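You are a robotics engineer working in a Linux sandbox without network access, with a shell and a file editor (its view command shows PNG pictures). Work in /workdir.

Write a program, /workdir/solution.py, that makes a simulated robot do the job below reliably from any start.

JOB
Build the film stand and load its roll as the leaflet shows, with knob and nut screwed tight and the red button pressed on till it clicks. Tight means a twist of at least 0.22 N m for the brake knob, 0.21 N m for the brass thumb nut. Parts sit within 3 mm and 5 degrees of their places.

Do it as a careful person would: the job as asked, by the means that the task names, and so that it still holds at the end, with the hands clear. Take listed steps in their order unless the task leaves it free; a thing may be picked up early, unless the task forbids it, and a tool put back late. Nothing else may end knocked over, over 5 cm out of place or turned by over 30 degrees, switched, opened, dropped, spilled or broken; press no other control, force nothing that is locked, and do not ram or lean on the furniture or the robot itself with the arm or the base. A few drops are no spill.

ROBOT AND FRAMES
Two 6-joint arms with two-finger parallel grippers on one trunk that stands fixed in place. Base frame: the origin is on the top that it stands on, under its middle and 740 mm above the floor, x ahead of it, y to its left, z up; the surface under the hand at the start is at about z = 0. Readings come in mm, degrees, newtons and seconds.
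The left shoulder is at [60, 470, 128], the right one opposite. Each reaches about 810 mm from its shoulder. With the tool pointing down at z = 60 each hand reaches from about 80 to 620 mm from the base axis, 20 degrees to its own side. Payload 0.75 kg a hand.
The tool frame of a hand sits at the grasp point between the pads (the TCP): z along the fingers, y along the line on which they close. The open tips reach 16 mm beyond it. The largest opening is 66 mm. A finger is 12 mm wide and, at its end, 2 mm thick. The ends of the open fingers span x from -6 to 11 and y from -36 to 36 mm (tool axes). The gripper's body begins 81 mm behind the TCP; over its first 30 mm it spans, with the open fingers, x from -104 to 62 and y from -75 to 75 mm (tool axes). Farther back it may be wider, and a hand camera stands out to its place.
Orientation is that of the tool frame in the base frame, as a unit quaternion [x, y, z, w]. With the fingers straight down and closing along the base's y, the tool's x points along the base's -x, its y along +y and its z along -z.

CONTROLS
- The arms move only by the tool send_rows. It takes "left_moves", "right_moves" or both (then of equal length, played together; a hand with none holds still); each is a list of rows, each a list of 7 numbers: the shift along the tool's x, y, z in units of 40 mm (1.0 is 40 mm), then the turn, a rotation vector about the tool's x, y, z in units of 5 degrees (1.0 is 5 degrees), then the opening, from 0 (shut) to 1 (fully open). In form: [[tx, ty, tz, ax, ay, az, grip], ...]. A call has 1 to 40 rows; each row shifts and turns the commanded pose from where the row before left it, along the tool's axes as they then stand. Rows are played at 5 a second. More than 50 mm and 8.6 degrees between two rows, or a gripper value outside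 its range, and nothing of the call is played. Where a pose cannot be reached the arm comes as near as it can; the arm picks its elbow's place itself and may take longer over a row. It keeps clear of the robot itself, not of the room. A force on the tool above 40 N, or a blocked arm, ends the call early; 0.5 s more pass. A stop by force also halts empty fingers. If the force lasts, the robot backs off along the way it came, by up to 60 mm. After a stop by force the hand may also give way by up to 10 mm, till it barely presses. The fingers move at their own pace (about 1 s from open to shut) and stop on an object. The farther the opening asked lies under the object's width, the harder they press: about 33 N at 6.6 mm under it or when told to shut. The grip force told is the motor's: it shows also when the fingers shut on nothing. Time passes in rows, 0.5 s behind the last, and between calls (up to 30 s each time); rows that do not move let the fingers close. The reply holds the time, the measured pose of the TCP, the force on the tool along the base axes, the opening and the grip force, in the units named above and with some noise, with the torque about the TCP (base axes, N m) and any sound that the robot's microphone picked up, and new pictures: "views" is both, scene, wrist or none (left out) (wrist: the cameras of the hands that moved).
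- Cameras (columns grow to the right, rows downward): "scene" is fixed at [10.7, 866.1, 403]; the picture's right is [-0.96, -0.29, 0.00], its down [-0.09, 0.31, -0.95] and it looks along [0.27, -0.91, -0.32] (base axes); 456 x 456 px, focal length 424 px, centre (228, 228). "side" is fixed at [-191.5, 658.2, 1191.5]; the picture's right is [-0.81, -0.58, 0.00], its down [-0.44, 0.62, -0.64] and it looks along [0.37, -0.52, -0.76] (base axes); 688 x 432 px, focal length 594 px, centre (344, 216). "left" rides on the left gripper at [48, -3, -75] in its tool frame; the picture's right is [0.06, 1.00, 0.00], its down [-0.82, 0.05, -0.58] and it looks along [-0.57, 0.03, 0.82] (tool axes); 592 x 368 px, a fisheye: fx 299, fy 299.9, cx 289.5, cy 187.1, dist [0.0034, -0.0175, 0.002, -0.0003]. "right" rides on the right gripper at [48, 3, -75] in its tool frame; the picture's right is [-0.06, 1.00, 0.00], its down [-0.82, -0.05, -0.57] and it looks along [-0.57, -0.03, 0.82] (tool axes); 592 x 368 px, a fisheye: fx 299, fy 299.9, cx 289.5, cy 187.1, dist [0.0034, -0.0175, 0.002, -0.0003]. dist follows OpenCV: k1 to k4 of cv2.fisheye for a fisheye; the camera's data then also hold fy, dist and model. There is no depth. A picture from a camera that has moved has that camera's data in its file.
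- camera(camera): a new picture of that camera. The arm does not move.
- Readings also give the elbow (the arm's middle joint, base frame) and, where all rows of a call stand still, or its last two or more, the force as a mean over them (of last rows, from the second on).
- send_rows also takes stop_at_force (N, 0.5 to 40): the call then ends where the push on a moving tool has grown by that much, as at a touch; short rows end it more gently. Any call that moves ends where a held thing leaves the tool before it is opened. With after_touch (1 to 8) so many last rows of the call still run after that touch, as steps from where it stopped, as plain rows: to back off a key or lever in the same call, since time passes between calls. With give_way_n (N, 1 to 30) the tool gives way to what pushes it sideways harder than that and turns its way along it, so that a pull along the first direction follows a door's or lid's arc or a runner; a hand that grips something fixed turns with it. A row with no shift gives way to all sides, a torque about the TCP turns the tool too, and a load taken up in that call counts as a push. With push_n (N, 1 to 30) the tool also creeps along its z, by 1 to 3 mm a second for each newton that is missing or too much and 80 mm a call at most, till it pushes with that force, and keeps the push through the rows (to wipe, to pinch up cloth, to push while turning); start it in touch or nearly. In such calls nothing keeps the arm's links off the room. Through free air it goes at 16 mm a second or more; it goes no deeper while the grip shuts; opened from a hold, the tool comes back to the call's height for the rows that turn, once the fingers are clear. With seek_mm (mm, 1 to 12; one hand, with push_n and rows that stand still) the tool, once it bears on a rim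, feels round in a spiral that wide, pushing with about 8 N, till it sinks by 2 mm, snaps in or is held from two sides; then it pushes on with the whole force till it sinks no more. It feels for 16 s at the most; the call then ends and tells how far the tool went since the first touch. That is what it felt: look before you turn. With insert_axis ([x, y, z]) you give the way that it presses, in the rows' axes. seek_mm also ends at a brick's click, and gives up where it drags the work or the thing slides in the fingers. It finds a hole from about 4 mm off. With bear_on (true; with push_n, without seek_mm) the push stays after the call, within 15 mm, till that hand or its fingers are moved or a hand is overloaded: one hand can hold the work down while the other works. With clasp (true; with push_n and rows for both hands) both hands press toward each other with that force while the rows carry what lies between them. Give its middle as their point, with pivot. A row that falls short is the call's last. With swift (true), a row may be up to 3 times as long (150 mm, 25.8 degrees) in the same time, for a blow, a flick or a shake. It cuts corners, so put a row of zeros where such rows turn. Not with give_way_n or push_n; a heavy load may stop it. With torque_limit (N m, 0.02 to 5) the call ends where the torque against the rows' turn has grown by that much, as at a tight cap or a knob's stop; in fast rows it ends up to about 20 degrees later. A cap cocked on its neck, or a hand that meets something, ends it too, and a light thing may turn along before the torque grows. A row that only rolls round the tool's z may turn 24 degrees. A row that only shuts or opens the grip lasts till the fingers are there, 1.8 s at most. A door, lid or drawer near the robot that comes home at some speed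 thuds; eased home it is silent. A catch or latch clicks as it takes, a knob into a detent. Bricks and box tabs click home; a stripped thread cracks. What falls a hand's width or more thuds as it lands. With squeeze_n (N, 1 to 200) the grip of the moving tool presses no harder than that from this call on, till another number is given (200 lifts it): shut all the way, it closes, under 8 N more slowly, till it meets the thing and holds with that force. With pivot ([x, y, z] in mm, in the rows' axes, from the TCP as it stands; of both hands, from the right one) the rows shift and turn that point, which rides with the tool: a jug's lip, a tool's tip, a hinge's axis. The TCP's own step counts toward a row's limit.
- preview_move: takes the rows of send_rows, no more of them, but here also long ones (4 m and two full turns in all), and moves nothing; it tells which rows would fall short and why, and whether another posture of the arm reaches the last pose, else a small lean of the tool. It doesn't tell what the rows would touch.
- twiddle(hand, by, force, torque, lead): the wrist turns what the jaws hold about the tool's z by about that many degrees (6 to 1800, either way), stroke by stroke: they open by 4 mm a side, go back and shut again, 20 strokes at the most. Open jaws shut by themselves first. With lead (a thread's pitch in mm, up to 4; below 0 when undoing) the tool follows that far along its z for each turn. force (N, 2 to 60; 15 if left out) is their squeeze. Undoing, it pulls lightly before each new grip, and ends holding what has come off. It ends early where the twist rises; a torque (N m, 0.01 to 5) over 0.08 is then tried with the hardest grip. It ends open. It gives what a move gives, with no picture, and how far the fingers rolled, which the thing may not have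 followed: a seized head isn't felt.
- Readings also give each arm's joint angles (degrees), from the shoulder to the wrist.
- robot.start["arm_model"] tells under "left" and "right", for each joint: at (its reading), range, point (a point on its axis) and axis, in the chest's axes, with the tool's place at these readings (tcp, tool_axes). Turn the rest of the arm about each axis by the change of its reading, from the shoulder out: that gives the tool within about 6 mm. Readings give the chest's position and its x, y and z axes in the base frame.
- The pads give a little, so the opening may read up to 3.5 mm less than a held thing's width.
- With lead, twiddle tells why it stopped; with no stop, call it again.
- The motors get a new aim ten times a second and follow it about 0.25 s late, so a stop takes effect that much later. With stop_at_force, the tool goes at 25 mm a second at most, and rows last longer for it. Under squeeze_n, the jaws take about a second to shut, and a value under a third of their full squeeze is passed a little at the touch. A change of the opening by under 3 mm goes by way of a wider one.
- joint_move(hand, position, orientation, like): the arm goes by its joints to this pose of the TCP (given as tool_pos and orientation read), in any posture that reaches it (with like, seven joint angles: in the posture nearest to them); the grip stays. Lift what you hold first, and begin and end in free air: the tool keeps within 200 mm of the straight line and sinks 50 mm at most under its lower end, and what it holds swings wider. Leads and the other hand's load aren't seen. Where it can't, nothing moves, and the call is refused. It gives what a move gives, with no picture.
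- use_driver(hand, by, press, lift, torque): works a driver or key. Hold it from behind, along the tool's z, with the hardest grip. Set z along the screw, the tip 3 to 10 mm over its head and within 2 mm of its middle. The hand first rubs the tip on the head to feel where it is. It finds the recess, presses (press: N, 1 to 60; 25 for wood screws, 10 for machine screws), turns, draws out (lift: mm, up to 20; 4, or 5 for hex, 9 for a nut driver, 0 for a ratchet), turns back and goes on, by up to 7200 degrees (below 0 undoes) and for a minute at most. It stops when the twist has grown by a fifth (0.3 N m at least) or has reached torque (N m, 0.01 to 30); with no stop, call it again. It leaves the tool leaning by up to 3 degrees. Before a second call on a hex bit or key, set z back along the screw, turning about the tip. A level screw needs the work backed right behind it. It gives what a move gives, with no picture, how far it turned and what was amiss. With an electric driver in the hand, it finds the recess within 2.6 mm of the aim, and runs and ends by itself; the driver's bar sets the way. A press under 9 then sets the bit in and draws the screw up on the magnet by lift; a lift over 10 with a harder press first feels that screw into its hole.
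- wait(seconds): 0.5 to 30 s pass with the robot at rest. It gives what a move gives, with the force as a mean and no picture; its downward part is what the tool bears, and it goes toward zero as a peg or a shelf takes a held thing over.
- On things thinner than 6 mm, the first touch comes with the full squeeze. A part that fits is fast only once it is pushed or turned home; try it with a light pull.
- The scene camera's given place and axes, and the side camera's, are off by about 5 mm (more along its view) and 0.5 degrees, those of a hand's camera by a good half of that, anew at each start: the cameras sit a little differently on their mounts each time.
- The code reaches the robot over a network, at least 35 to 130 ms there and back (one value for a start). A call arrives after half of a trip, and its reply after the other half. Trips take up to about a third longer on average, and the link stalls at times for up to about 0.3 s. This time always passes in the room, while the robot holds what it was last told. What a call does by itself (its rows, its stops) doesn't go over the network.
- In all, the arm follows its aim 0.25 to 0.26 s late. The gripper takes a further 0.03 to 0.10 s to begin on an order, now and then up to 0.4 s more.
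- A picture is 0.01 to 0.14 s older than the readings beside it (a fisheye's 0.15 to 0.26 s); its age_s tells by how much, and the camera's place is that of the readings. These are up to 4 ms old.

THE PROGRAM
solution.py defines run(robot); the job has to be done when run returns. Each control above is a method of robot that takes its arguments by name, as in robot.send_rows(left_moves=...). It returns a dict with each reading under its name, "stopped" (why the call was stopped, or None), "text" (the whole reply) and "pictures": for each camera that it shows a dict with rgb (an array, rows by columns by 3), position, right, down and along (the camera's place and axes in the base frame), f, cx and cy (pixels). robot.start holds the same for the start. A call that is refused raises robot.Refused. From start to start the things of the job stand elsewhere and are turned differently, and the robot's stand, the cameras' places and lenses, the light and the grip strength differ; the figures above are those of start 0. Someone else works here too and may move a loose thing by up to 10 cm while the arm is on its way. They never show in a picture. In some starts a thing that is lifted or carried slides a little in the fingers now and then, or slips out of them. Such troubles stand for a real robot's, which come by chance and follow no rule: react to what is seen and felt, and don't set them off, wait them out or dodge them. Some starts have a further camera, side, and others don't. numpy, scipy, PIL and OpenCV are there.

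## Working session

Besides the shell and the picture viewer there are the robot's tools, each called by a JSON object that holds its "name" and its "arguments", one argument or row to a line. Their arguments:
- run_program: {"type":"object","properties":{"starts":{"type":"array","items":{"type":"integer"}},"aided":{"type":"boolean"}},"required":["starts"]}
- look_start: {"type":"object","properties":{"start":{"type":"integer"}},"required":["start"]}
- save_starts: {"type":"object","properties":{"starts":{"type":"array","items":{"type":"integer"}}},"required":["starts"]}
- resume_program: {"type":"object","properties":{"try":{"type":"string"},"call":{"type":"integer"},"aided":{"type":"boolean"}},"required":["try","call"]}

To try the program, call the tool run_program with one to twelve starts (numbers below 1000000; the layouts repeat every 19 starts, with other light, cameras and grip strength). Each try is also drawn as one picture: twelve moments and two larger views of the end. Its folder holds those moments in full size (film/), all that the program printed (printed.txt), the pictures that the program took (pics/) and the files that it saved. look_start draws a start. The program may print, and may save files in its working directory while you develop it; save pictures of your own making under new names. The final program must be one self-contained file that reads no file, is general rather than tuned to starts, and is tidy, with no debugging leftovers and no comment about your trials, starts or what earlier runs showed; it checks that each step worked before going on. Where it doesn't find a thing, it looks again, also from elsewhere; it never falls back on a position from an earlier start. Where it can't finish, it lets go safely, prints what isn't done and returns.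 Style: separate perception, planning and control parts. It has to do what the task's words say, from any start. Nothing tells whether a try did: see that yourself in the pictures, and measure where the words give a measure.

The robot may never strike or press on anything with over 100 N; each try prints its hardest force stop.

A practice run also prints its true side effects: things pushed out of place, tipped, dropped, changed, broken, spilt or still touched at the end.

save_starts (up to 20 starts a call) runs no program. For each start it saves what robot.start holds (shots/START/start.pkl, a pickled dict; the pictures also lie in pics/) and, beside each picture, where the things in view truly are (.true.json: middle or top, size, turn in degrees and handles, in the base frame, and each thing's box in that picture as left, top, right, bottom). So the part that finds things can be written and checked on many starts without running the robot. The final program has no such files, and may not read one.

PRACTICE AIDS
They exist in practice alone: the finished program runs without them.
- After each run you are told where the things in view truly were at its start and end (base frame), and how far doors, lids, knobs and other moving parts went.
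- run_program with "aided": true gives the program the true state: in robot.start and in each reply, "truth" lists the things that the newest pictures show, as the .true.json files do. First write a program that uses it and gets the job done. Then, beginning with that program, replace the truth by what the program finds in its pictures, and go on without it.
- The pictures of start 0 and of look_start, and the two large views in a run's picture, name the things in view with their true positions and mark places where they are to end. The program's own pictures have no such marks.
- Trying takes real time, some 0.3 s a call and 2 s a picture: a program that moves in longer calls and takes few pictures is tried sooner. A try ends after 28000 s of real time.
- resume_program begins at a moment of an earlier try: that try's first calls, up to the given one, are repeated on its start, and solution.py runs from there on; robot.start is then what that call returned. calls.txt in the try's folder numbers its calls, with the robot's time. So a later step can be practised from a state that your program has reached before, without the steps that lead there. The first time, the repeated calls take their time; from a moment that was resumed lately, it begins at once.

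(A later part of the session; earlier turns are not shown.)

{"name": "run_program", "arguments": {
  "starts": [9,10,15,16,17,18,5,11],
  "aided": true
}}

```text
start 9: the program ran to its end; ended at 1009 s after 557 calls; force stops 0; side effects: none; picture: runs/022_start9/film.png
truly, at the start (base frame, mm): brake disc middle [220.0, 46.0, 16.0], turned -71.0 degrees; lower core plug middle [247.0, 342.0, 20.0], turned -128.0 degrees; bundling film roll middle [448.0, -247.0, 52.0], turned -77.0 degrees; upper core plug middle [361.0, -319.0, 25.0], turned 22.0 degrees; collar middle [442.0, -36.0, 20.0], turned 154.0 degrees; guide roller middle [141.0, 83.0, 44.0], turned 99.0 degrees; bridge bar middle [186.0, -98.0, 17.0], turned -17.0 degrees; brake knob middle [223.0, 244.0, 23.0], turned 99.0 degrees; brass thumb nut middle [205.0, -321.0, 20.0], turned -109.0 degrees; film catch button middle [273.0, 158.0, 21.0], turned -17.0 degrees; folded teal t-shirt middle [220.0, 770.0, 31.0], turned -89.0 degrees; folded teal t-shirt middle [223.0, 774.0, 10.0], turned -91.0 degrees; film stand base middle [353.0, 0.0, 82.0], turned -90.0 degrees; film stand board middle [333.0, 0.0, 13.0], turned -90.0 degrees
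truly, at the end (base frame, mm): brake disc middle [353.0, 40.0, 30.0], turned -75.0 degrees; lower core plug middle [353.0, 40.0, 45.0], turned -84.0 degrees; bundling film roll middle [353.0, 40.0, 82.0], turned -31.0 degrees; upper core plug middle [353.0, 40.0, 119.0], turned 7.0 degrees; collar middle [353.0, -39.0, 34.0], turned 126.0 degrees; guide roller middle [352.0, -39.0, 86.0], turned 70.0 degrees; bridge bar middle [352.0, 1.0, 137.0], turned -90.0 degrees; brake knob middle [353.0, 41.0, 153.0], turned -12.0 degrees; brass thumb nut middle [353.0, -39.0, 150.0], turned -108.0 degrees; film catch button middle [313.0, -74.0, 61.0], turned -76.0 degrees; folded teal t-shirt middle [220.0, 770.0, 31.0], turned -89.0 degrees; folded teal t-shirt middle [223.0, 774.0, 10.0], turned -91.0 degrees
upper core plug: the fingers did not close on it
The film stand is built and loaded.

start 10: the program ran to its end; ended at 1010 s after 569 calls; force stops 1, the hardest at 49 N; side effects: none; picture: runs/022_start10/film.png
truly, at the start (base frame, mm): brake disc middle [226.0, -82.0, 16.0], turned -36.0 degrees; lower core plug middle [173.0, 94.0, 21.0], turned 50.0 degrees; bundling film roll middle [515.0, -295.0, 46.0], turned -103.0 degrees; upper core plug middle [160.0, -238.0, 13.0], turned -164.0 degrees; collar middle [308.0, -273.0, 20.0], turned -19.0 degrees; guide roller middle [458.0, -64.0, 56.0], turned -30.0 degrees; bridge bar middle [218.0, -342.0, 13.0], turned -170.0 degrees; brake knob middle [369.0, 351.0, 14.0], turned 121.0 degrees; brass thumb nut middle [320.0, -133.0, 20.0], turned 97.0 degrees; film catch button middle [356.0, 239.0, 21.0], turned -13.0 degrees; folded teal t-shirt middle [220.0, 770.0,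 31.0], turned -89.0 degrees; film stand base middle [353.0, 0.0, 82.0], turned -90.0 degrees; folded teal t-shirt middle [223.0, 774.0, 10.0], turned -91.0 degrees; film stand board middle [333.0, 0.0, 13.0], turned -90.0 degrees
truly, at the end (base frame, mm): brake disc middle [353.0, 41.0, 30.0], turned -15.0 degrees; lower core plug middle [353.0, 40.0, 45.0], turned 167.0 degrees; bundling film roll middle [353.0, 40.0, 82.0], turned -42.0 degrees; upper core plug middle [353.0, 40.0, 119.0], turned 135.0 degrees; collar middle [353.0, -39.0, 34.0], turned -7.0 degrees; guide roller middle [352.0, -39.0, 86.0], turned -30.0 degrees; bridge bar middle [352.0, 1.0, 137.0], turned 90.0 degrees; brake knob middle [353.0, 41.0, 153.0], turned 17.0 degrees; brass thumb nut middle [353.0, -39.0, 150.0], turned 49.0 degrees; film catch button middle [313.0, -74.0, 61.0], turned -163.0 degrees; folded teal t-shirt middle [220.0, 770.0, 31.0], turned -89.0 degrees; folded teal t-shirt middle [223.0, 774.0, 10.0], turned -91.0 degrees
lower core plug: stopped in row 10 (left hand): the force on the tool passed its limit at 49 N (the readings are from after the stop); the commanded pose is now the measured one
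The film stand is built and loaded.

start 15: the program ran to its end; ended at 968 s after 532 calls; force stops 0; side effects: none; picture: runs/022_start15/film.png
truly, at the start (base frame, mm): brake disc middle [425.0, 346.0, 11.0], turned 51.0 degrees; lower core plug middle [151.0, 121.0, 12.0], turned 142.0 degrees; bundling film roll middle [364.0, -358.0, 46.0], turned 121.0 degrees; upper core plug middle [222.0, -199.0, 25.0], turned 13.0 degrees; collar middle [187.0, -280.0, 20.0], turned -175.0 degrees; guide roller middle [429.0, 203.0, 56.0], turned -151.0 degrees; bridge bar middle [184.0, -91.0, 17.0], turned 36.0 degrees; brake knob middle [262.0, 243.0, 23.0], turned -38.0 degrees; brass thumb nut middle [448.0, -116.0, 20.0], turned 152.0 degrees; film catch button middle [186.0, -22.0, 21.0], turned -4.0 degrees; film stand base middle [353.0, 0.0, 82.0], turned -90.0 degrees; film stand board middle [333.0, 0.0, 13.0], turned -90.0 degrees; film stand leaflet middle [595.0, 12.0, 133.0], turned -90.0 degrees
truly, at the end (base frame, mm): brake disc middle [352.0, 41.0, 30.0], turned -107.0 degrees; lower core plug middle [352.0, 41.0, 45.0], turned 162.0 degrees; bundling film roll middle [352.0, 40.0, 82.0], turned -90.0 degrees; upper core plug middle [352.0, 40.0, 119.0], turned -37.0 degrees; collar middle [353.0, -39.0, 34.0], turned -171.0 degrees; guide roller middle [353.0, -39.0, 86.0], turned -159.0 degrees; bridge bar middle [353.0, 1.0, 137.0], turned 90.0 degrees; brake knob middle [353.0, 40.0, 153.0], turned -48.0 degrees; brass thumb nut middle [353.0, -40.0, 150.0], turned 122.0 degrees; film catch button middle [313.0, -75.0, 61.0], turned -34.0 degrees; folded teal t-shirt middle [220.0, 770.0, 31.0], turned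 -89.0 degrees; folded teal t-shirt middle [223.0, 774.0, 10.0], turned -91.0 degrees
bridge bar: it has slipped out of the fingers
The film stand is built and loaded.

start 16: the program ran to its end; ended at 946 s after 525 calls; force stops 0; side effects: none; picture: runs/022_start16/film.png
truly, at the start (base frame, mm): brake disc middle [139.0, -53.0, 4.0], turned 105.0 degrees; lower core plug middle [138.0, 132.0, 12.0], turned -86.0 degrees; bundling film roll middle [458.0, -274.0, 52.0], turned 131.0 degrees; upper core plug middle [339.0, -302.0, 25.0], turned -178.0 degrees; collar middle [170.0, -330.0, 8.0], turned -177.0 degrees; guide roller middle [457.0, -24.0, 56.0], turned 83.0 degrees; bridge bar middle [250.0, 283.0, 17.0], turned -87.0 degrees; brake knob middle [316.0, 268.0, 23.0], turned 46.0 degrees; brass thumb nut middle [344.0, -150.0, 20.0], turned -109.0 degrees; film catch button middle [408.0, 354.0, 9.0], turned -166.0 degrees; film stand base middle [353.0, 0.0, 82.0], turned -90.0 degrees; film stand board middle [333.0, 0.0, 13.0], turned -90.0 degrees; film stand leaflet middle [593.0, 0.0, 133.0], turned -90.0 degrees
truly, at the end (base frame, mm): brake disc middle [352.0, 40.0, 30.0], turned 137.0 degrees; lower core plug middle [353.0, 40.0, 45.0], turned -60.0 degrees; bundling film roll middle [353.0, 40.0, 82.0], turned 144.0 degrees; upper core plug middle [352.0, 40.0, 119.0], turned -105.0 degrees; collar middle [353.0, -40.0, 34.0], turned 89.0 degrees; guide roller middle [353.0, -40.0, 86.0], turned 66.0 degrees; bridge bar middle [352.0, 0.0, 137.0], turned -89.0 degrees; brake knob middle [353.0, 40.0, 153.0], turned -133.0 degrees; brass thumb nut middle [353.0, -40.0, 150.0], turned -32.0 degrees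; film catch button middle [313.0, -75.0, 61.0], turned 88.0 degrees; folded teal t-shirt middle [220.0, 770.0, 31.0], turned -89.0 degrees; folded teal t-shirt middle [223.0, 774.0, 10.0], turned -91.0 degrees
The film stand is built and loaded.

start 17: the program ran to its end; ended at 956 s after 531 calls; force stops 0; side effects: none; picture: runs/022_start17/film.png
truly, at the start (base frame, mm): brake disc middle [547.0, 254.0, 11.0], turned 9.0 degrees; lower core plug middle [410.0, 252.0, 24.0], turned 178.0 degrees; bundling film roll middle [465.0, -172.0, 52.0], turned 73.0 degrees; upper core plug middle [550.0, -268.0, 18.0], turned -66.0 degrees; collar middle [446.0, -245.0, 20.0], turned 101.0 degrees; guide roller middle [327.0, 190.0, 56.0], turned 6.0 degrees; bridge bar middle [382.0, -211.0, 17.0], turned 84.0 degrees; brake knob middle [286.0, 99.0, 23.0], turned 149.0 degrees; brass thumb nut middle [486.0, -346.0, 8.0], turned -167.0 degrees; film catch button middle [244.0, 274.0, 21.0], turned -152.0 degrees; film stand base middle [403.0, 0.0, 82.0], turned -90.0 degrees; film stand board middle [383.0, 0.0, 13.0], turned -90.0 degrees; film stand leaflet middle [643.0, 0.0, 133.0], turned -90.0 degrees
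truly, at the end (base frame, mm): brake disc middle [403.0, 40.0, 30.0], turned 2.0 degrees; lower core plug middle [402.0, 40.0, 45.0], turned -178.0 degrees; bundling film roll middle [402.0, 40.0, 82.0], turned -32.0 degrees; upper core plug middle [403.0, 40.0, 119.0], turned -18.0 degrees; collar middle [403.0, -40.0, 34.0], turned 99.0 degrees; guide roller middle [403.0, -39.0, 86.0], turned -53.0 degrees; bridge bar middle [402.0, 1.0, 137.0], turned 90.0 degrees; brake knob middle [403.0, 40.0, 153.0], turned 56.0 degrees; brass thumb nut middle [403.0, -40.0, 150.0], turned 137.0 degrees; film catch button middle [363.0, -75.0, 61.0], turned 58.0 degrees; folded teal t-shirt middle [270.0, 770.0, 31.0], turned -89.0 degrees; folded teal t-shirt middle [273.0, 774.0, 10.0], turned -91.0 degrees
The film stand is built and loaded.

start 18: the program ran to its end; ended at 951 s after 527 calls; force stops 0; side effects: none; picture: runs/022_start18/film.png
truly, at the start (base frame, mm): brake disc middle [276.0, 337.0, 13.0], turned -22.0 degrees; lower core plug middle [520.0, 317.0, 24.0], turned 172.0 degrees; bundling film roll middle [430.0, -145.0, 52.0], turned 87.0 degrees; upper core plug middle [378.0, -346.0, 18.0], turned -113.0 degrees; collar middle [194.0, -73.0, 8.0], turned 164.0 degrees; guide roller middle [511.0, -155.0, 56.0], turned 41.0 degrees; bridge bar middle [260.0, 83.0, 17.0], turned 75.0 degrees; brake knob middle [372.0, 349.0, 18.0], turned -52.0 degrees; brass thumb nut middle [240.0, -176.0, 20.0], turned 175.0 degrees; film catch button middle [254.0, 180.0, 21.0], turned -110.0 degrees; film stand base middle [403.0, 0.0, 82.0], turned -90.0 degrees; film stand board middle [383.0, 0.0, 13.0], turned -90.0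 degrees; film stand leaflet middle [643.0, 0.0, 133.0], turned -90.0 degrees
truly, at the end (base frame, mm): brake disc middle [403.0, 40.0, 30.0], turned -150.0 degrees; lower core plug middle [403.0, 40.0, 45.0], turned 171.0 degrees; bundling film roll middle [403.0, 39.0, 82.0], turned 100.0 degrees; upper core plug middle [403.0, 40.0, 119.0], turned 35.0 degrees; collar middle [403.0, -40.0, 34.0], turned 148.0 degrees; guide roller middle [403.0, -40.0, 86.0], turned 55.0 degrees; bridge bar middle [403.0, 0.0, 137.0], turned 91.0 degrees; brake knob middle [403.0, 40.0, 153.0], turned -8.0 degrees; brass thumb nut middle [403.0, -40.0, 150.0], turned 126.0 degrees; film catch button middle [363.0, -75.0, 61.0], turned -80.0 degrees; folded teal t-shirt middle [270.0, 770.0, 31.0], turned -89.0 degrees; folded teal t-shirt middle [273.0, 774.0, 10.0], turned -91.0 degrees
The film stand is built and loaded.

start 5: the program ran to its end; ended at 949 s after 545 calls; force stops 0; side effects: none; picture: runs/022_start5/film.png
truly, at the start (base frame, mm): brake disc middle [353.0, 235.0, 16.0], turned 178.0 degrees; lower core plug middle [230.0, 267.0, 24.0], turned -29.0 degrees; bundling film roll middle [216.0, -283.0, 52.0], turned 156.0 degrees; upper core plug middle [510.0, -261.0, 13.0], turned -139.0 degrees; collar middle [325.0, -326.0, 20.0], turned -118.0 degrees; guide roller middle [410.0, 356.0, 44.0], turned 24.0 degrees; bridge bar middle [204.0, 83.0, 17.0], turned -23.0 degrees; brake knob middle [387.0, 137.0, 23.0], turned -72.0 degrees; brass thumb nut middle [243.0, -212.0, 20.0], turned 165.0 degrees; film catch button middle [209.0, -60.0, 21.0], turned -167.0 degrees; film stand base middle [353.0, 0.0, 82.0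], turned -90.0 degrees; film stand board middle [333.0, 0.0, 13.0], turned -90.0 degrees; film stand leaflet middle [598.0, 17.0, 133.0], turned -89.0 degrees
truly, at the end (base frame, mm): brake disc middle [353.0, 40.0, 30.0], turned 167.0 degrees; lower core plug middle [353.0, 40.0, 45.0], turned -23.0 degrees; bundling film roll middle [353.0, 40.0, 82.0], turned 119.0 degrees; upper core plug middle [353.0, 40.0, 119.0], turned -138.0 degrees; collar middle [353.0, -39.0, 34.0], turned -89.0 degrees; guide roller middle [353.0, -39.0, 86.0], turned -48.0 degrees; bridge bar middle [352.0, 1.0, 137.0], turned -90.0 degrees; brake knob middle [353.0, 41.0, 153.0], turned -14.0 degrees; brass thumb nut middle [353.0, -39.0, 150.0], turned 162.0 degrees; film catch button middle [313.0, -74.0, 61.0], turned 163.0 degrees
The film stand is built and loaded.

start 11: the program ran to its end; ended at 1025 s after 566 calls; force stops 0; side effects: none; picture: runs/022_start11/film.png
truly, at the start (base frame, mm): brake disc middle [104.0, 85.0, 4.0], turned 53.0 degrees; lower core plug middle [155.0, 305.0, 24.0], turned 82.0 degrees; bundling film roll middle [283.0, -403.0, 28.0], turned -8.0 degrees; upper core plug middle [159.0, -288.0, 25.0], turned -138.0 degrees; collar middle [410.0, -198.0, 20.0], turned 25.0 degrees; guide roller middle [396.0, 51.0, 56.0], turned 24.0 degrees; bridge bar middle [123.0, -100.0, 14.0], turned 109.0 degrees; brake knob middle [255.0, 297.0, 23.0], turned -56.0 degrees; brass thumb nut middle [357.0, -132.0, 20.0], turned -109.0 degrees; film catch button middle [217.0, 185.0, 21.0], turned -109.0 degrees; film stand base middle [303.0, 0.0, 82.0], turned -90.0 degrees; film stand board middle [283.0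, 0.0, 13.0], turned -90.0 degrees; film stand leaflet middle [545.0, 18.0, 133.0], turned -90.0 degrees
truly, at the end (base frame, mm): brake disc middle [303.0, 41.0, 30.0], turned 23.0 degrees; lower core plug middle [303.0, 40.0, 45.0], turned 79.0 degrees; bundling film roll middle [303.0, 40.0, 82.0], turned -146.0 degrees; upper core plug middle [303.0, 41.0, 119.0], turned 149.0 degrees; collar middle [303.0, -40.0, 34.0], turned 5.0 degrees; guide roller middle [303.0, -39.0, 86.0], turned 73.0 degrees; bridge bar middle [302.0, 2.0, 137.0], turned 90.0 degrees; brake knob middle [303.0, 41.0, 153.0], turned -66.0 degrees; brass thumb nut middle [303.0, -39.0, 150.0], turned -10.0 degrees; film catch button middle [263.0, -75.0, 61.0], turned -168.0 degrees; folded teal t-shirt middle [170.0, 770.0, 31.0], turned -89.0 degrees; folded teal t-shirt middle [173.0, 774.0, 10.0], turned -91.0 degrees
brake disc: the fingers did not close on it
The film stand is built and loaded.
```

```bash
cd /workdir && ls && wc -l src/*.py && cat build.py && diff -r src bak/src_5 && echo same
```

```text
bak
build.py
data
dev
kin0.py
pics
runs
shots
solution.py
src
start0
tmp
tools_m.py
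   117 src/a_geometry.py
   462 src/b_models.py
   305 src/c_percept.py
   414 src/d_scene.py
   313 src/e_plan.py
   190 src/f_control.py
   453 src/g_job.py
  2254 total
import glob,sys
s=''.join(open(f).read() for f in sorted(glob.glob('/workdir/src/*.py')))
if len(sys.argv)>1: s+='\n'+open('/workdir/dev/harness.py').read()+'\n'+'\n'.join(open(f).read() for f in sys.argv[1:])
open('/workdir/solution.py','w').write(s);compile(s,'solution.py','exec');print(len(s.splitlines()),'lines')
same
```

```bash
cd /workdir && cat src/a_geometry.py src/b_models.py
```

```text
"""Build the film stand and load its roll, in the order of the leaflet.

The file has five parts: geometry, models of the things, perception, planning and control,
followed by the job itself. Lengths are in mm and angles in degrees. A pose is a 4 x 4 matrix.
"""
import copy
import functools
import itertools
import re
from dataclasses import dataclass, replace

import cv2
import numpy as np
from scipy.spatial.transform import Rotation

HANDS = ("left", "right")
UP = np.array([0.0, 0.0, 1.0])


class Trouble(Exception):
    """A step did not work out."""


# ======================================================================================
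# Geometry
# ======================================================================================

def unit(v):
    v = np.asarray(v, float)
    return v / np.maximum(np.linalg.norm(v, axis=-1, keepdims=True), 1e-9)


def cross(a, b):
    """The cross product along the last axis; quicker than numpy's for small arrays."""
    a, b = np.asarray(a), np.asarray(b)
    return a[..., [1, 2, 0]] * b[..., [2, 0, 1]] - a[..., [2, 0, 1]] * b[..., [1, 2, 0]]


def turn(vector):
    """Rotation matrix of a rotation vector."""
    return cv2.Rodrigues(np.radians(np.asarray(vector, float)))[0]


def turn_vector(matrix):
    return Rotation.from_matrix(matrix).as_rotvec(degrees=True)


def about_y(angle):
    c, s = np.cos(np.radians(angle)), np.sin(np.radians(angle))
    return np.array([[c, 0, s], [0, 1, 0], [-s, 0, c]])


def about_z(angle):
    c, s = np.cos(np.radians(angle)), np.sin(np.radians(angle))
    return np.array([[c, -s, 0], [s, c, 0], [0, 0, 1]])


def angle_between(a, b):
    return float(np.degrees(np.arccos(np.clip(unit(a) @ unit(b), -1, 1))))


def swing(a, b):
    """The least rotation that takes direction a to direction b."""
    axis = cross(a, b)
    if np.linalg.norm(axis) < 1e-9:
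        axis = cross(a, [0.6, 0.8, 0.1])
    return turn(unit(axis) * angle_between(a, b))


def pose(position=(0, 0, 0), rotation=None):
    result = np.eye(4)
    result[:3, 3] = position
    if rotation is not None:
        result[:3, :3] = rotation
    return result


def invert(p):
    return pose(-p[:3, :3].T @ p[:3, 3], p[:3, :3].T)


def apply(p, points):
    return np.asarray(points, float) @ p[:3, :3].T + p[:3, 3]


def shifted(p, vector):
    """The pose moved along the base axes."""
    return pose(vector) @ p


def raised(p, height):
    return shifted(p, UP * height)


def step(six):
    """Pose of a shift and a rotation vector."""
    return pose(six[:3], turn(six[3:]))


def difference(a, b):
    """Shift and rotation vector that lead from pose a to pose b, in the axes of a."""
    d = invert(a) @ b
    return np.r_[d[:3, 3], turn_vector(d[:3, :3])]


def between(a, b, share):
    return a @ step(difference(a, b) * share)


def distance(a, b):
    return float(np.linalg.norm(a[:3, 3] - b[:3, 3]))


def turned_about(p, point, rotation):
    """The pose turned about a point, both given in the base frame."""
    return pose(point, rotation) @ pose(-np.asarray(point, float)) @ p


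# ======================================================================================
# Models: solids, the parts, the stand, the arm and its gripper
# ======================================================================================

@dataclass
class Outline:
    """Points on the edges of a solid. On its silhouette, tangent x sight line points inward."""
    points: np.ndarray
    tangents: np.ndarray
    silhouette: np.ndarray

    def __len__(self):
        return len(self.points)

    def __getitem__(self, keep):
        return Outline(self.points[keep], self.tangents[keep], self.silhouette[keep])

    def moved(self, p):
        return Outline(apply(p, self.points), self.tangents @ p[:3, :3].T, self.silhouette)

    @staticmethod
    def join(outlines):
        return Outline(*(np.concatenate([getattr(o, name) for o in outlines])
                         for name in ("points", "tangents", "silhouette")))


def visible_edges(points, tangents, first, second, convex, eye):
    """Those edge points that show from the eye, given the normals of the two faces at each."""
    sight = eye - points
    facing_first, facing_second = (first * sight).sum(1) > 0, (second * sight).sum(1) > 0
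    silhouette = facing_first != facing_second
    keep = (facing_first & facing_second) | (silhouette & convex)
    side = np.where((cross(sight, tangents) * (first + second)).sum(1) > 0, -1, 1)
    return Outline(points, tangents * side[:, None], silhouette)[keep]


def spread(start, end, spacing):
    """Evenly spaced points on a line, and its direction at each."""
    start, end = np.asarray(start, float), np.asarray(end, float)
    count = max(1, round(np.linalg.norm(end - start) / spacing))
    shares = (np.arange(count) + 0.5) / count
    return start + shares[:, None] * (end - start), np.tile(unit(end - start), (count, 1))


class Lathe:
    """A turned solid, given by its (radius, height) profile from the bottom up the outside.

    Radii beyond `lobed_from` are those of a six-lobed star with grooves `groove` deep.
    """

    def __init__(self, profile, at=(0, 0), groove=0.0, lobed_from=np.inf, spacing=2.5):
        self.at = np.array([*at, 0.0])
        self.spacing, self.groove, self.lobed_from = spacing, groove, lobed_from
        corners = np.array(profile, float)
        runs = unit(np.roll(corners, -1, 0) - corners)
        self.walls = [(a, b) for a, b in zip(corners, np.roll(corners, -1, 0))
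                      if b[1] > a[1] and min(a[0], b[0]) > 0]
        self.slabs = np.array([(a[1], b[1], min(a[0], b[0]), max(a[0], b[0])) for a, b in self.walls])
        rings = [self._ring(corner, before, after)
                 for corner, before, after in zip(corners, np.roll(runs, 1, 0), runs)
                 if corner[0] > 0 and before @ after < 0.97]
        self.rings = [np.concatenate(column) for column in zip(*rings)]
        self.mantles = [self._mantle(a, b) for a, b in self.walls if b[1] - a[1] > 2.5]

    def _rim(self, radius, angles):
        """Points and outward normals of the cross-section with that (greatest) radius."""
        depth = self.groove if radius > self.lobed_from else 0.0
        reach, slope = radius - depth * (1 - np.cos(6 * angles)) / 2, -3 * depth * np.sin(6 * angles)
        outward = np.c_[np.cos(angles), np.sin(angles), 0 * angles]
        around = cross(UP, outward)
        return outward * reach[:, None], unit(outward * reach[:, None] - around * slope[:, None])

    def _ring(self, corner, before, after):
        count = max(12, round(2 * np.pi * corner[0] / self.spacing))
        points, outward = self._rim(corner[0], np.arange(count) * 2 * np.pi / count)
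        first, second = (outward * run[1] - UP * run[0] for run in (before, after))
        convex = np.full(count, before[0] * after[1] - before[1] * after[0] > 0)
        return points + UP * corner[1], cross(UP, outward), first, second, convex

    def _mantle(self, low, high):
        angles = np.radians(np.arange(0, 361, 2.0))
        (bottom, outward), (top, _) = self._rim(low[0], angles), self._rim(high[0], angles)
        count = round((high[1] - low[1]) / self.spacing)
        normals = outward * (high[1] - low[1]) - UP * (high[0] - low[0])
        return bottom + UP * low[1], top + UP * high[1], normals, (np.arange(count)[:, None] + 0.5) / count

    def outline(self, eye):
        eye = eye - self.at
        pieces = [visible_edges(*self.rings, eye)]
        for low, high, normals, shares in self.mantles:
            facing = (normals * (eye - low)).sum(1)
            for k in np.flatnonzero(facing[:-1] * facing[1:] < 0):
                rise = high[k] - low[k]
                pieces.append(Outline(low[k] + shares * rise, np.sign(facing[k]) * unit(rise) + 0 * shares,
                                      np.ones(len(shares), bool)))
        return Outline.join(pieces).moved(pose(self.at))

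    def hides(self, points, eye, margin):
        """Which points lie behind the solid, grown by the margin, as seen from the eye."""
        start, sight = points - self.at, eye - points
        low, high, inner, outer = self.slabs.T
        radius = outer if margin > 0 else inner - self.groove * (inner > self.lobed_from)
        climb = np.where(abs(sight[:, 2:]) < 1e-9, 1e-9, sight[:, 2:])
        ends = (low - margin - start[:, 2:]) / climb, (high + margin - start[:, 2:]) / climb
        enter, leave = np.maximum(np.minimum(*ends), 0), np.minimum(np.maximum(*ends), 1)
        nearest = -(start * sight)[:, :2].sum(1) / np.maximum((sight[:, :2] ** 2).sum(1), 1e-9)
        share = np.clip(nearest[:, None], enter, np.maximum(enter, leave))
        off_axis = np.hypot(start[:, :1] + share * sight[:, :1], start[:, 1:2] + share * sight[:, 1:2])
        return ((leave > enter) & (off_axis < radius + margin)).any(1)

    def gap(self, points):
        """Distance of points from the solid; its bores count as filled."""
        local = points - self.at
        low, high, _, outer = self.slabs.T
        sideways = np.hypot(local[..., :1], local[..., 1:2]) - outer
        lengthwise = np.maximum(low - local[..., 2:], local[..., 2:] - high)
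        outside = np.hypot(np.maximum(sideways, 0), np.maximum(lengthwise, 0))
        return (outside + np.minimum(np.maximum(sideways, lengthwise), 0)).min(-1)

    def skin(self):
        """Points that cover the outer walls."""
        angles = np.radians(np.arange(0, 360, 15.0))
        levels = [corner for a, b in self.walls for corner in np.linspace(a, b, 2 + int((b[1] - a[1]) / 8))]
        return np.concatenate([self._rim(r, angles)[0] + UP * z for r, z in levels]) + self.at


class Block:
    """A box between two corners, with round holes (x, y, radius) through it from the top."""

    def __init__(self, low, high, holes=(), spacing=2.5):
        self.middle, self.half = (np.add(low, high)) / 2, np.subtract(high, low) / 2
        self.spacing, pieces, axes = spacing, [], np.eye(3)
        for k, (s, t) in itertools.product(range(3), itertools.product((-1, 1), repeat=2)):
            first, second = s * axes[k - 1], t * axes[k - 2]
            middle = self.middle + (first + second) * self.half
            points, tangents = spread(middle - axes[k] * self.half, middle + axes[k] * self.half, spacing)
            pieces.append((points, tangents, points * 0 + first, points * 0 + second))
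        angles = np.radians(np.arange(0, 360, 22.5))
        outward = np.c_[np.cos(angles), np.sin(angles), 0 * angles]
        for (x, y, radius), s in itertools.product(holes, (-1, 1)):
            points = outward * radius + [x, y, self.middle[2] + s * self.half[2]]
            pieces.append((points, cross(UP, outward), outward * 0 + s * UP, outward * 0 + s * UP))
        self.edges = [np.concatenate(column) for column in zip(*pieces)]

    def outline(self, eye):
        return visible_edges(*self.edges, True, eye)

    def hides(self, points, eye, margin):
        start, sight = points - self.middle, eye - points
        sight = np.where(abs(sight) < 1e-9, 1e-9, sight)
        ends = (-self.half - margin - start) / sight, (self.half + margin - start) / sight
        return np.minimum(np.maximum(*ends).min(1), 1) > np.maximum(np.minimum(*ends).max(1), 0)

    def gap(self, points):
        beyond = abs(points - self.middle) - self.half
        return np.linalg.norm(np.maximum(beyond, 0), axis=-1) + np.minimum(beyond.max(-1), 0)

    def skin(self):
        return self.edges[0][::2]


class Slab(Block):
    """A flat block that is known by the border of its top; where its sides look like the top, by the far border."""

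    def __init__(self, low, high, spacing, sides_alike):
        super().__init__(low, high, spacing=spacing)
        self.sides_alike = sides_alike

    def outline(self, eye):
        edges = super().outline(eye)
        on_top = edges.points[:, 2] > self.middle[2] + self.half[2] - 1e-6
        edges = edges[on_top & (edges.silhouette | (not self.sides_alike))]
        return Outline(edges.points, edges.tangents, np.ones(len(edges), bool))

    def hides(self, points, eye, margin):
        return super().hides(points, eye, margin) & (margin > 0)


@dataclass(frozen=True)
class Colour:
    """Mean and spread of log red over green, log blue over green and log brightness.

    Colours are measured against the grey of the board. An edge of another colour still counts by `stray`.
    """
    LENIENT = 0.4
    mean: tuple
    spread: tuple
    stray: float = 0.12

    def likeness(self, tints):
        off = (tints - np.float32(self.mean)) / np.float32(self.spread)
        return 1 / (1 + ((off * off).sum(-1) / 6) ** 3)


@dataclass
class Body:
    """A solid at a pose."""
    solid: object
    pose: np.ndarray
    colour: Colour = None

    def moved(self, p):
        return Body(self.solid, p @ self.pose, self.colour)

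    def outline(self, eye):
        local_eye = apply(invert(self.pose), eye)
        edges = self.solid.outline(local_eye)
        edges = edges[~self.solid.hides(edges.points, local_eye, -0.3)]
        backed = self.solid.hides(edges.points, 2 * edges.points - local_eye, -0.3)
        return Outline(edges.points, edges.tangents, edges.silhouette & ~backed).moved(self.pose)

    def hides(self, points, eye, margin):
        back = invert(self.pose)
        return self.solid.hides(apply(back, points), apply(back, eye), margin)

    def gap(self, points):
        return self.solid.gap(apply(invert(self.pose), points))

    def skin(self):
        return apply(self.pose, self.solid.skin())


def tube(bore, outer, height):
    return Lathe([(bore, 0), (outer, 0), (outer, height), (bore, height)])


def rod(at, shoulder, top):
    """A rod on the plate: 8 mm thick at its end, and 14 mm thick up to its shoulder if it has one."""
    foot = [(7, PLATE_TOP), (7, shoulder - 1), (6, shoulder), (4, shoulder)] if shoulder else [(4, PLATE_TOP)]
    return Lathe([(0, PLATE_TOP), *foot, (4, top - 1), (3, top), (0, top)], at=at)


# The stand's frame lies on the table under the middle of its plate; x points away from the robot.
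# The board's frame is the same, until the stand is pushed about on the board.
BOARD_TOP, PLATE_TOP = 12.0, 26.0
GREY = Colour((0.0, 0.0, 0.0), (0.035, 0.045, 0.4))
GREEN = Colour((-0.47, -0.28, -0.45), (0.11, 0.11, 0.4))
BOARD = Slab((-170, -330, 0), (130, 330, BOARD_TOP), 8, sides_alike=False)
PLATE = Slab((-59.7, -94.7, BOARD_TOP), (59.7, 94.7, PLATE_TOP), 4, sides_alike=True)
SPINDLE = rod((0, 40), None, 151.2)
POST = rod((0, -40), 132, 151.2)
STUD = rod((-40, -75), 52.5, 61.5)
PEG = Lathe([(0, BOARD_TOP), (6, BOARD_TOP), (6, 26), (0, 26)], at=(60, 170))
WHITE = Colour((0.05, -0.07, 0.5), (0.07, 0.08, 0.4))
LEAFLET = Slab((0, -210, -80), (300, 210, 0), 10, sides_alike=False)
LEAFLET_BEHIND_STAND = pose((145, 0, 5), about_y(-60))
# The bench has a wall behind it, a rack on its right and a shelf above it.
WALLS = [Block((350, -700, 0), (450, 700, 900), spacing=100), Block((-700, -700, 0), (450, -608, 900), spacing=100),
         Block((0, -700, 690), (450, 700, 900), spacing=100)]
# What the robot itself has standing on the bench, in the base frame.
MAST = [Body(Lathe([(0, 0), (53, 0), (53, 46), (43, 46), (43, 105), (0, 105)]), pose()),
        Body(Lathe([(0, 0), (24, 0), (24, 600), (0, 600)]), pose((-12, 0, 107), about_y(-19)))]
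PEDESTALS = [Body(Lathe([(0, 0), (105, 0), (105, 20), (60, 20), (60, 140), (0, 140)]), pose((60, y, 0))) for y in (470, -470)]


@dataclass(eq=False)
class Part:
    """A part in its own frame: z runs up from its underside, as it is to sit on the stand."""
    name: str
    solid: object
    colour: Colour
    place: tuple            # where the frame's origin belongs, in the stand's frame
    band: tuple             # the heights between which the pads take it
    width: float            # its width there
    reversible: bool = False
    period: float = 0.0     # it looks alike after this turn about z; 0 for any turn
    torque: float = 0.0     # the twist at which it is tight, in N m, if it is screwed on

    def skin(self):
        return self.solid.skin()

    @property
    def height(self):
        return self.skin[:, 2].max()

    @property
    def radius(self):
        return np.linalg.norm(self.skin[:, :2], axis=1).max()

    @property
    def to_middle(self):
        return pose(UP * self.height / 2)

    def at(self, where, stray=Colour.stray):
        return Body(self.solid, where, replace(self.colour, stray=stray))

    def middle(self, where):
        return apply(where, UP * self.height / 2)


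ORANGE = Colour((0.87, -0.8, -0.25), (0.18, 0.32, 0.45))
DISC = Part("brake disc", tube(4.5, 22, 8), Colour((0.6, -0.32, -0.5), (0.07, 0.09, 0.5)),
            (0, 40, 26), (0, 8), 44, reversible=True)
COLLAR = Part("collar", tube(7.5, 12, 16), Colour((0.06, -0.08, 0.3), (0.06, 0.07, 0.5)),
              (0, -40, 26), (0, 16), 24, reversible=True)
LOWER_PLUG = Part("lower core plug",
                  Lathe([(4.5, 0), (28, 0), (28, 8), (18.7, 8), (18.7, 19), (15.5, 23), (4.5, 23)]),
                  Colour((0.01, 0.02, -1.12), (0.07, 0.07, 0.28)), (0, 40, 34), (8, 19), 37.4)
ROLL = Part("film roll",
            Lathe([(19, 0), (22, 0), (22, 2.4), (28.8, 2.4), (28.8, 77.6), (22, 77.6), (22, 80), (19, 80)]),
            Colour((0.06, -0.04, 0.2), (0.07, 0.08, 0.4)), (0, 40, 42), (3, 77), 57.6, reversible=True)
UPPER_PLUG = Part("upper core plug",
                  Lathe([(4.4, 0), (15.5, 0), (18.7, 4), (18.7, 15), (28, 15), (28, 25), (4.4, 25)]),
                  ORANGE, (0, 40, 107), (15, 25), 56)
ROLLER = Part("guide roller", tube(7.5, 14, 88), Colour((-0.17, 0.72, -0.55), (0.2, 0.24, 0.45)),
              (0, -40, 42), (0, 88), 28, reversible=True)
BAR = Part("bridge bar", Block((-14, -58, 0), (14, 58, 10), holes=[(0, 40, 4.6), (0, -40, 4.6)]),
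           Colour((0.06, -0.03, 0.2), (0.07, 0.08, 0.7)), (0, 0, 132), (0, 10), 28, reversible=True, period=180)
KNOB = Part("brake knob",
            Lathe([(4.2, 0), (9, 0), (9, 8), (22.3, 8), (22.3, 22), (0, 22)], groove=4, lobed_from=15),
            ORANGE, (0, 40, 142), (8, 22), 37, period=60, torque=0.22)
NUT = Part("brass thumb nut", Lathe([(4.2, 0), (8, 0), (8, 5), (14.7, 5), (14.7, 16), (4.2, 16)]),
           Colour((0.33, -0.95, -0.6), (0.1, 0.2, 0.55)), (0, -40, 142), (5, 16), 29.4, torque=0.21)
BUTTON = Part("red button", Lathe([(4, 0), (11, 0), (11, 14), (8, 15.5), (4, 16.6), (0, 17)]),
              Colour((1.37, -0.08, -0.95), (0.22, 0.1, 0.55)), (-40, -75, 52.5), (0, 14), 22)
PARTS = (DISC, COLLAR, LOWER_PLUG, ROLL, UPPER_PLUG, ROLLER, BAR, KNOB, NUT, BUTTON)
SLIDING_PARTS = (DISC, COLLAR, LOWER_PLUG, UPPER_PLUG)
FASTENERS = (KNOB, NUT, BUTTON)


def rest_height(part):
    """How far above its place a part comes to rest when it is set on its rod: a screwed one on its thread's first turn."""
    return 6.7 if part.torque else 0.0


def entry_height(part):
    """How far above its place a part has to be to pass over the end of its rod."""
    return (STUD if part is BUTTON else SPINDLE).slabs[:, 1].max() - part.place[2]


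def fit_height(part):
    """How far above its place a part comes to a close fit: at its rod's end, the post's shoulder or the plug's cone."""
    if part is ROLL:
        return LOWER_PLUG.place[2] + LOWER_PLUG.height - part.place[2]
    return BAR.place[2] - part.place[2] if part in (COLLAR, ROLLER) else entry_height(part)


@dataclass
class Load:
    """A part in the fingers: its pose in the tool's frame, and its width between the pads."""
    part: Part
    pose: np.ndarray
    width: float

    def body(self, tool):
        return self.part.at(tool @ self.pose)

    def tool_for(self, where):
        return where @ invert(self.pose)

    def opening(self, play):
        return min(FULL_OPENING, round(self.width + 2 * play))


def read_pose(reading, hand):
    return pose(reading[f"{hand}_tool_pos"], Rotation.from_quat(reading[f"{hand}_orientation"]).as_matrix())


class Arm:
    """The kinematics of one arm. Joint angles are counted as those of the right arm."""
    UPPER_ARM, FOREARM, HAND = np.array([59.55, 0, 300]), 300.0, 199.7
    LOW, HIGH = np.array([-170, -100, 20, -165, 12, -168]), np.array([170, 68, 165, 165, 122, 168])

    def __init__(self, hand, start):
        self.hand = hand
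        self.shoulder = np.add(start["chest position"], start["arm_model"][hand]["point"][1]).round()
        self.signs = np.array([-1, 1, 1, -1, 1, -1]) if hand == "left" else np.ones(6)

    def joints_of(self, reading):
        """The joint angles in a reading; from the tool's pose where it tells them, which it does more finely."""
        coarse = np.delete(reading[f"{self.hand}_joint angles"], 2) * self.signs
        fine = self.inverse(read_pose(reading, self.hand))
        return fine if fine is not None and abs(fine - coarse).max() < 1.5 else coarse

    def as_read(self, joints):
        return np.insert(joints * self.signs, 2, 0).tolist()

    def links(self, q):
        """Poses of the upper arm, the forearm, the wrist and the tool."""
        upper = pose(self.shoulder, about_z(q[0]) @ about_y(q[1]))
        fore = upper @ pose(self.UPPER_ARM, about_y(q[2]))
        wrist = fore @ pose(UP * self.FOREARM, about_z(q[3]) @ about_y(q[4]))
        return upper, fore, wrist, wrist @ pose(UP * self.HAND, about_z(q[5]))

    def forward(self, q):
        return self.links(q)[3]

    def inverse(self, tool):
        """Joint angles for a tool pose, elbow up; None if it is out of reach."""
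        wrist = tool[:3, 3] - tool[:3, 2] * self.HAND - self.shoulder
        a, b = np.linalg.norm(self.UPPER_ARM), self.FOREARM
        cosine = (wrist @ wrist - a * a - b * b) / (2 * a * b)
        if abs(cosine) > 1:
            return None
        bend, crank = np.arccos(cosine), np.arctan2(self.UPPER_ARM[0], self.UPPER_ARM[2])
        lean = np.arctan2(np.hypot(*wrist[:2]), wrist[2]) - np.arctan2(b * np.sin(bend), a + b * cosine)
        q = np.degrees([np.arctan2(wrist[1], wrist[0]), lean - crank, bend + crank])
        m = (about_z(q[0]) @ about_y(q[1] + q[2])).T @ tool[:3, :3]
        return np.r_[q, np.degrees([np.arctan2(m[1, 2], m[0, 2]), np.arccos(np.clip(m[2, 2], -1, 1)),
                                    np.arctan2(m[2, 1], -m[2, 0])])]

    def allows(self, q):
        return q is not None and bool(((q > self.LOW) & (q < self.HIGH)).all())

    def weight_torques(self, q, borne=0.0):
        """Torque about each joint, in N m, of the arm's own weight, less the newtons that are borne under the tool."""
        upper, fore, wrist, tool = self.links(q)
        masses = [(1, 0.8, apply(upper, (20, 0, 206))), (2, 0.32, apply(fore, (0, 0, 105))),
                  (3, 0.41, apply(fore, (0, 0, 251))), (4, 0.12, apply(wrist, (0, 0, 45))),
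                  (5, 0.6, apply(tool, (-12, 0, -90))), (5, -borne / 9.81, apply(tool, PAD_MIDDLE))]
        joints = [(upper, UP), (upper, upper[:3, 1]), (fore, fore[:3, 1]),
                  (wrist, fore[:3, 2]), (wrist, wrist[:3, 1]), (wrist, tool[:3, 2])]
        torques = np.zeros(6)
        for j, (link, axis) in enumerate(joints):
            x, y, _ = sum(mass * (centre - link[:3, 3]) for carrier, mass, centre in masses if carrier >= j)
            torques[j] = 9.81e-3 * (x * axis[1] - y * axis[0])
        return torques


# The gripper in its tool frame. A finger's y is counted outward from its pad.
FULL_OPENING, FINGER_TIP = 66.0, 16.5
PAD_MIDDLE = np.array([4.5, 0, 8])
FINGERS_DOWN = np.diag([-1.0, 1.0, -1.0])
FINGER_BORDER = np.array([(-26.9, 7.5, -52.7), (-1.4, 0.33, 16.9), (11.15, 0.35, 16.85),
                          (9.5, 1.73, 14.2), (20.0, 25.45, -39.1)])
FINGER_SECTIONS = np.array([(-81, -28, 32, 42), (-45, -28, 32, 42), (-26, -17, 17.5, 20), (-12, -12, 15.5, 13),
                            (0, -7, 14, 7.7), (FINGER_TIP, -1.5, 11, 2)])
HOUSING = [((-62, -75, -111), (62, 75, -81)), ((34, -22, -100), (66, 22, -68)),
           ((-104, -25, -125), (-62, 25, -81)), ((-60, -45, -200), (45, 45, -111))]


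def on_side(side, position, yaw=0.0, pitch=0.0):
    """A tool pose given for the left hand, mirrored for the right one."""
    sign = 1 if side == "left" else -1
    return pose(np.multiply(position, [1, sign, 1]), about_z(sign * yaw) @ about_y(-pitch) @ FINGERS_DOWN)


def finger_section(z):
    """Least x, greatest x and thickness of a finger at that z."""
    return [np.interp(z, FINGER_SECTIONS[:, 0], FINGER_SECTIONS[:, k]) for k in (1, 2, 3)]


def box_surface(low, high, spacing):
    """Points on the faces of a box; on its border, if it is flat."""
    ticks = [np.linspace(a, b, 1 + int(np.ceil((b - a) / spacing))) for a, b in zip(low, high)]
    points = np.stack(np.meshgrid(*ticks), -1).reshape(-1, 3)
    return points[(((points == low) | (points == high)) & np.less(low, high)).any(1)]


@functools.cache
def gripper_surface(opening):
    """Points on the gripper, and the room that each has to keep: the more, the farther from the tips."""
    layers = []
    for z in (FINGER_TIP, 12, 6, 0, -6, -12, -19, -26, -35, -45, -57, -69):
        back, front, thickness = finger_section(z)
        layers.append(box_surface((back, opening / 2, z), (front, opening / 2 + thickness, z), 6.5 - z / 12))
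    finger = np.concatenate(layers)
    points = np.concatenate([finger, finger * [1, -1, 1], *(box_surface(*box, 14 if box[0][2] > -150 else 24)
                                                            for box in HOUSING)])
    return points, 1 + 0.055 * (FINGER_TIP - points[:, 2])
```

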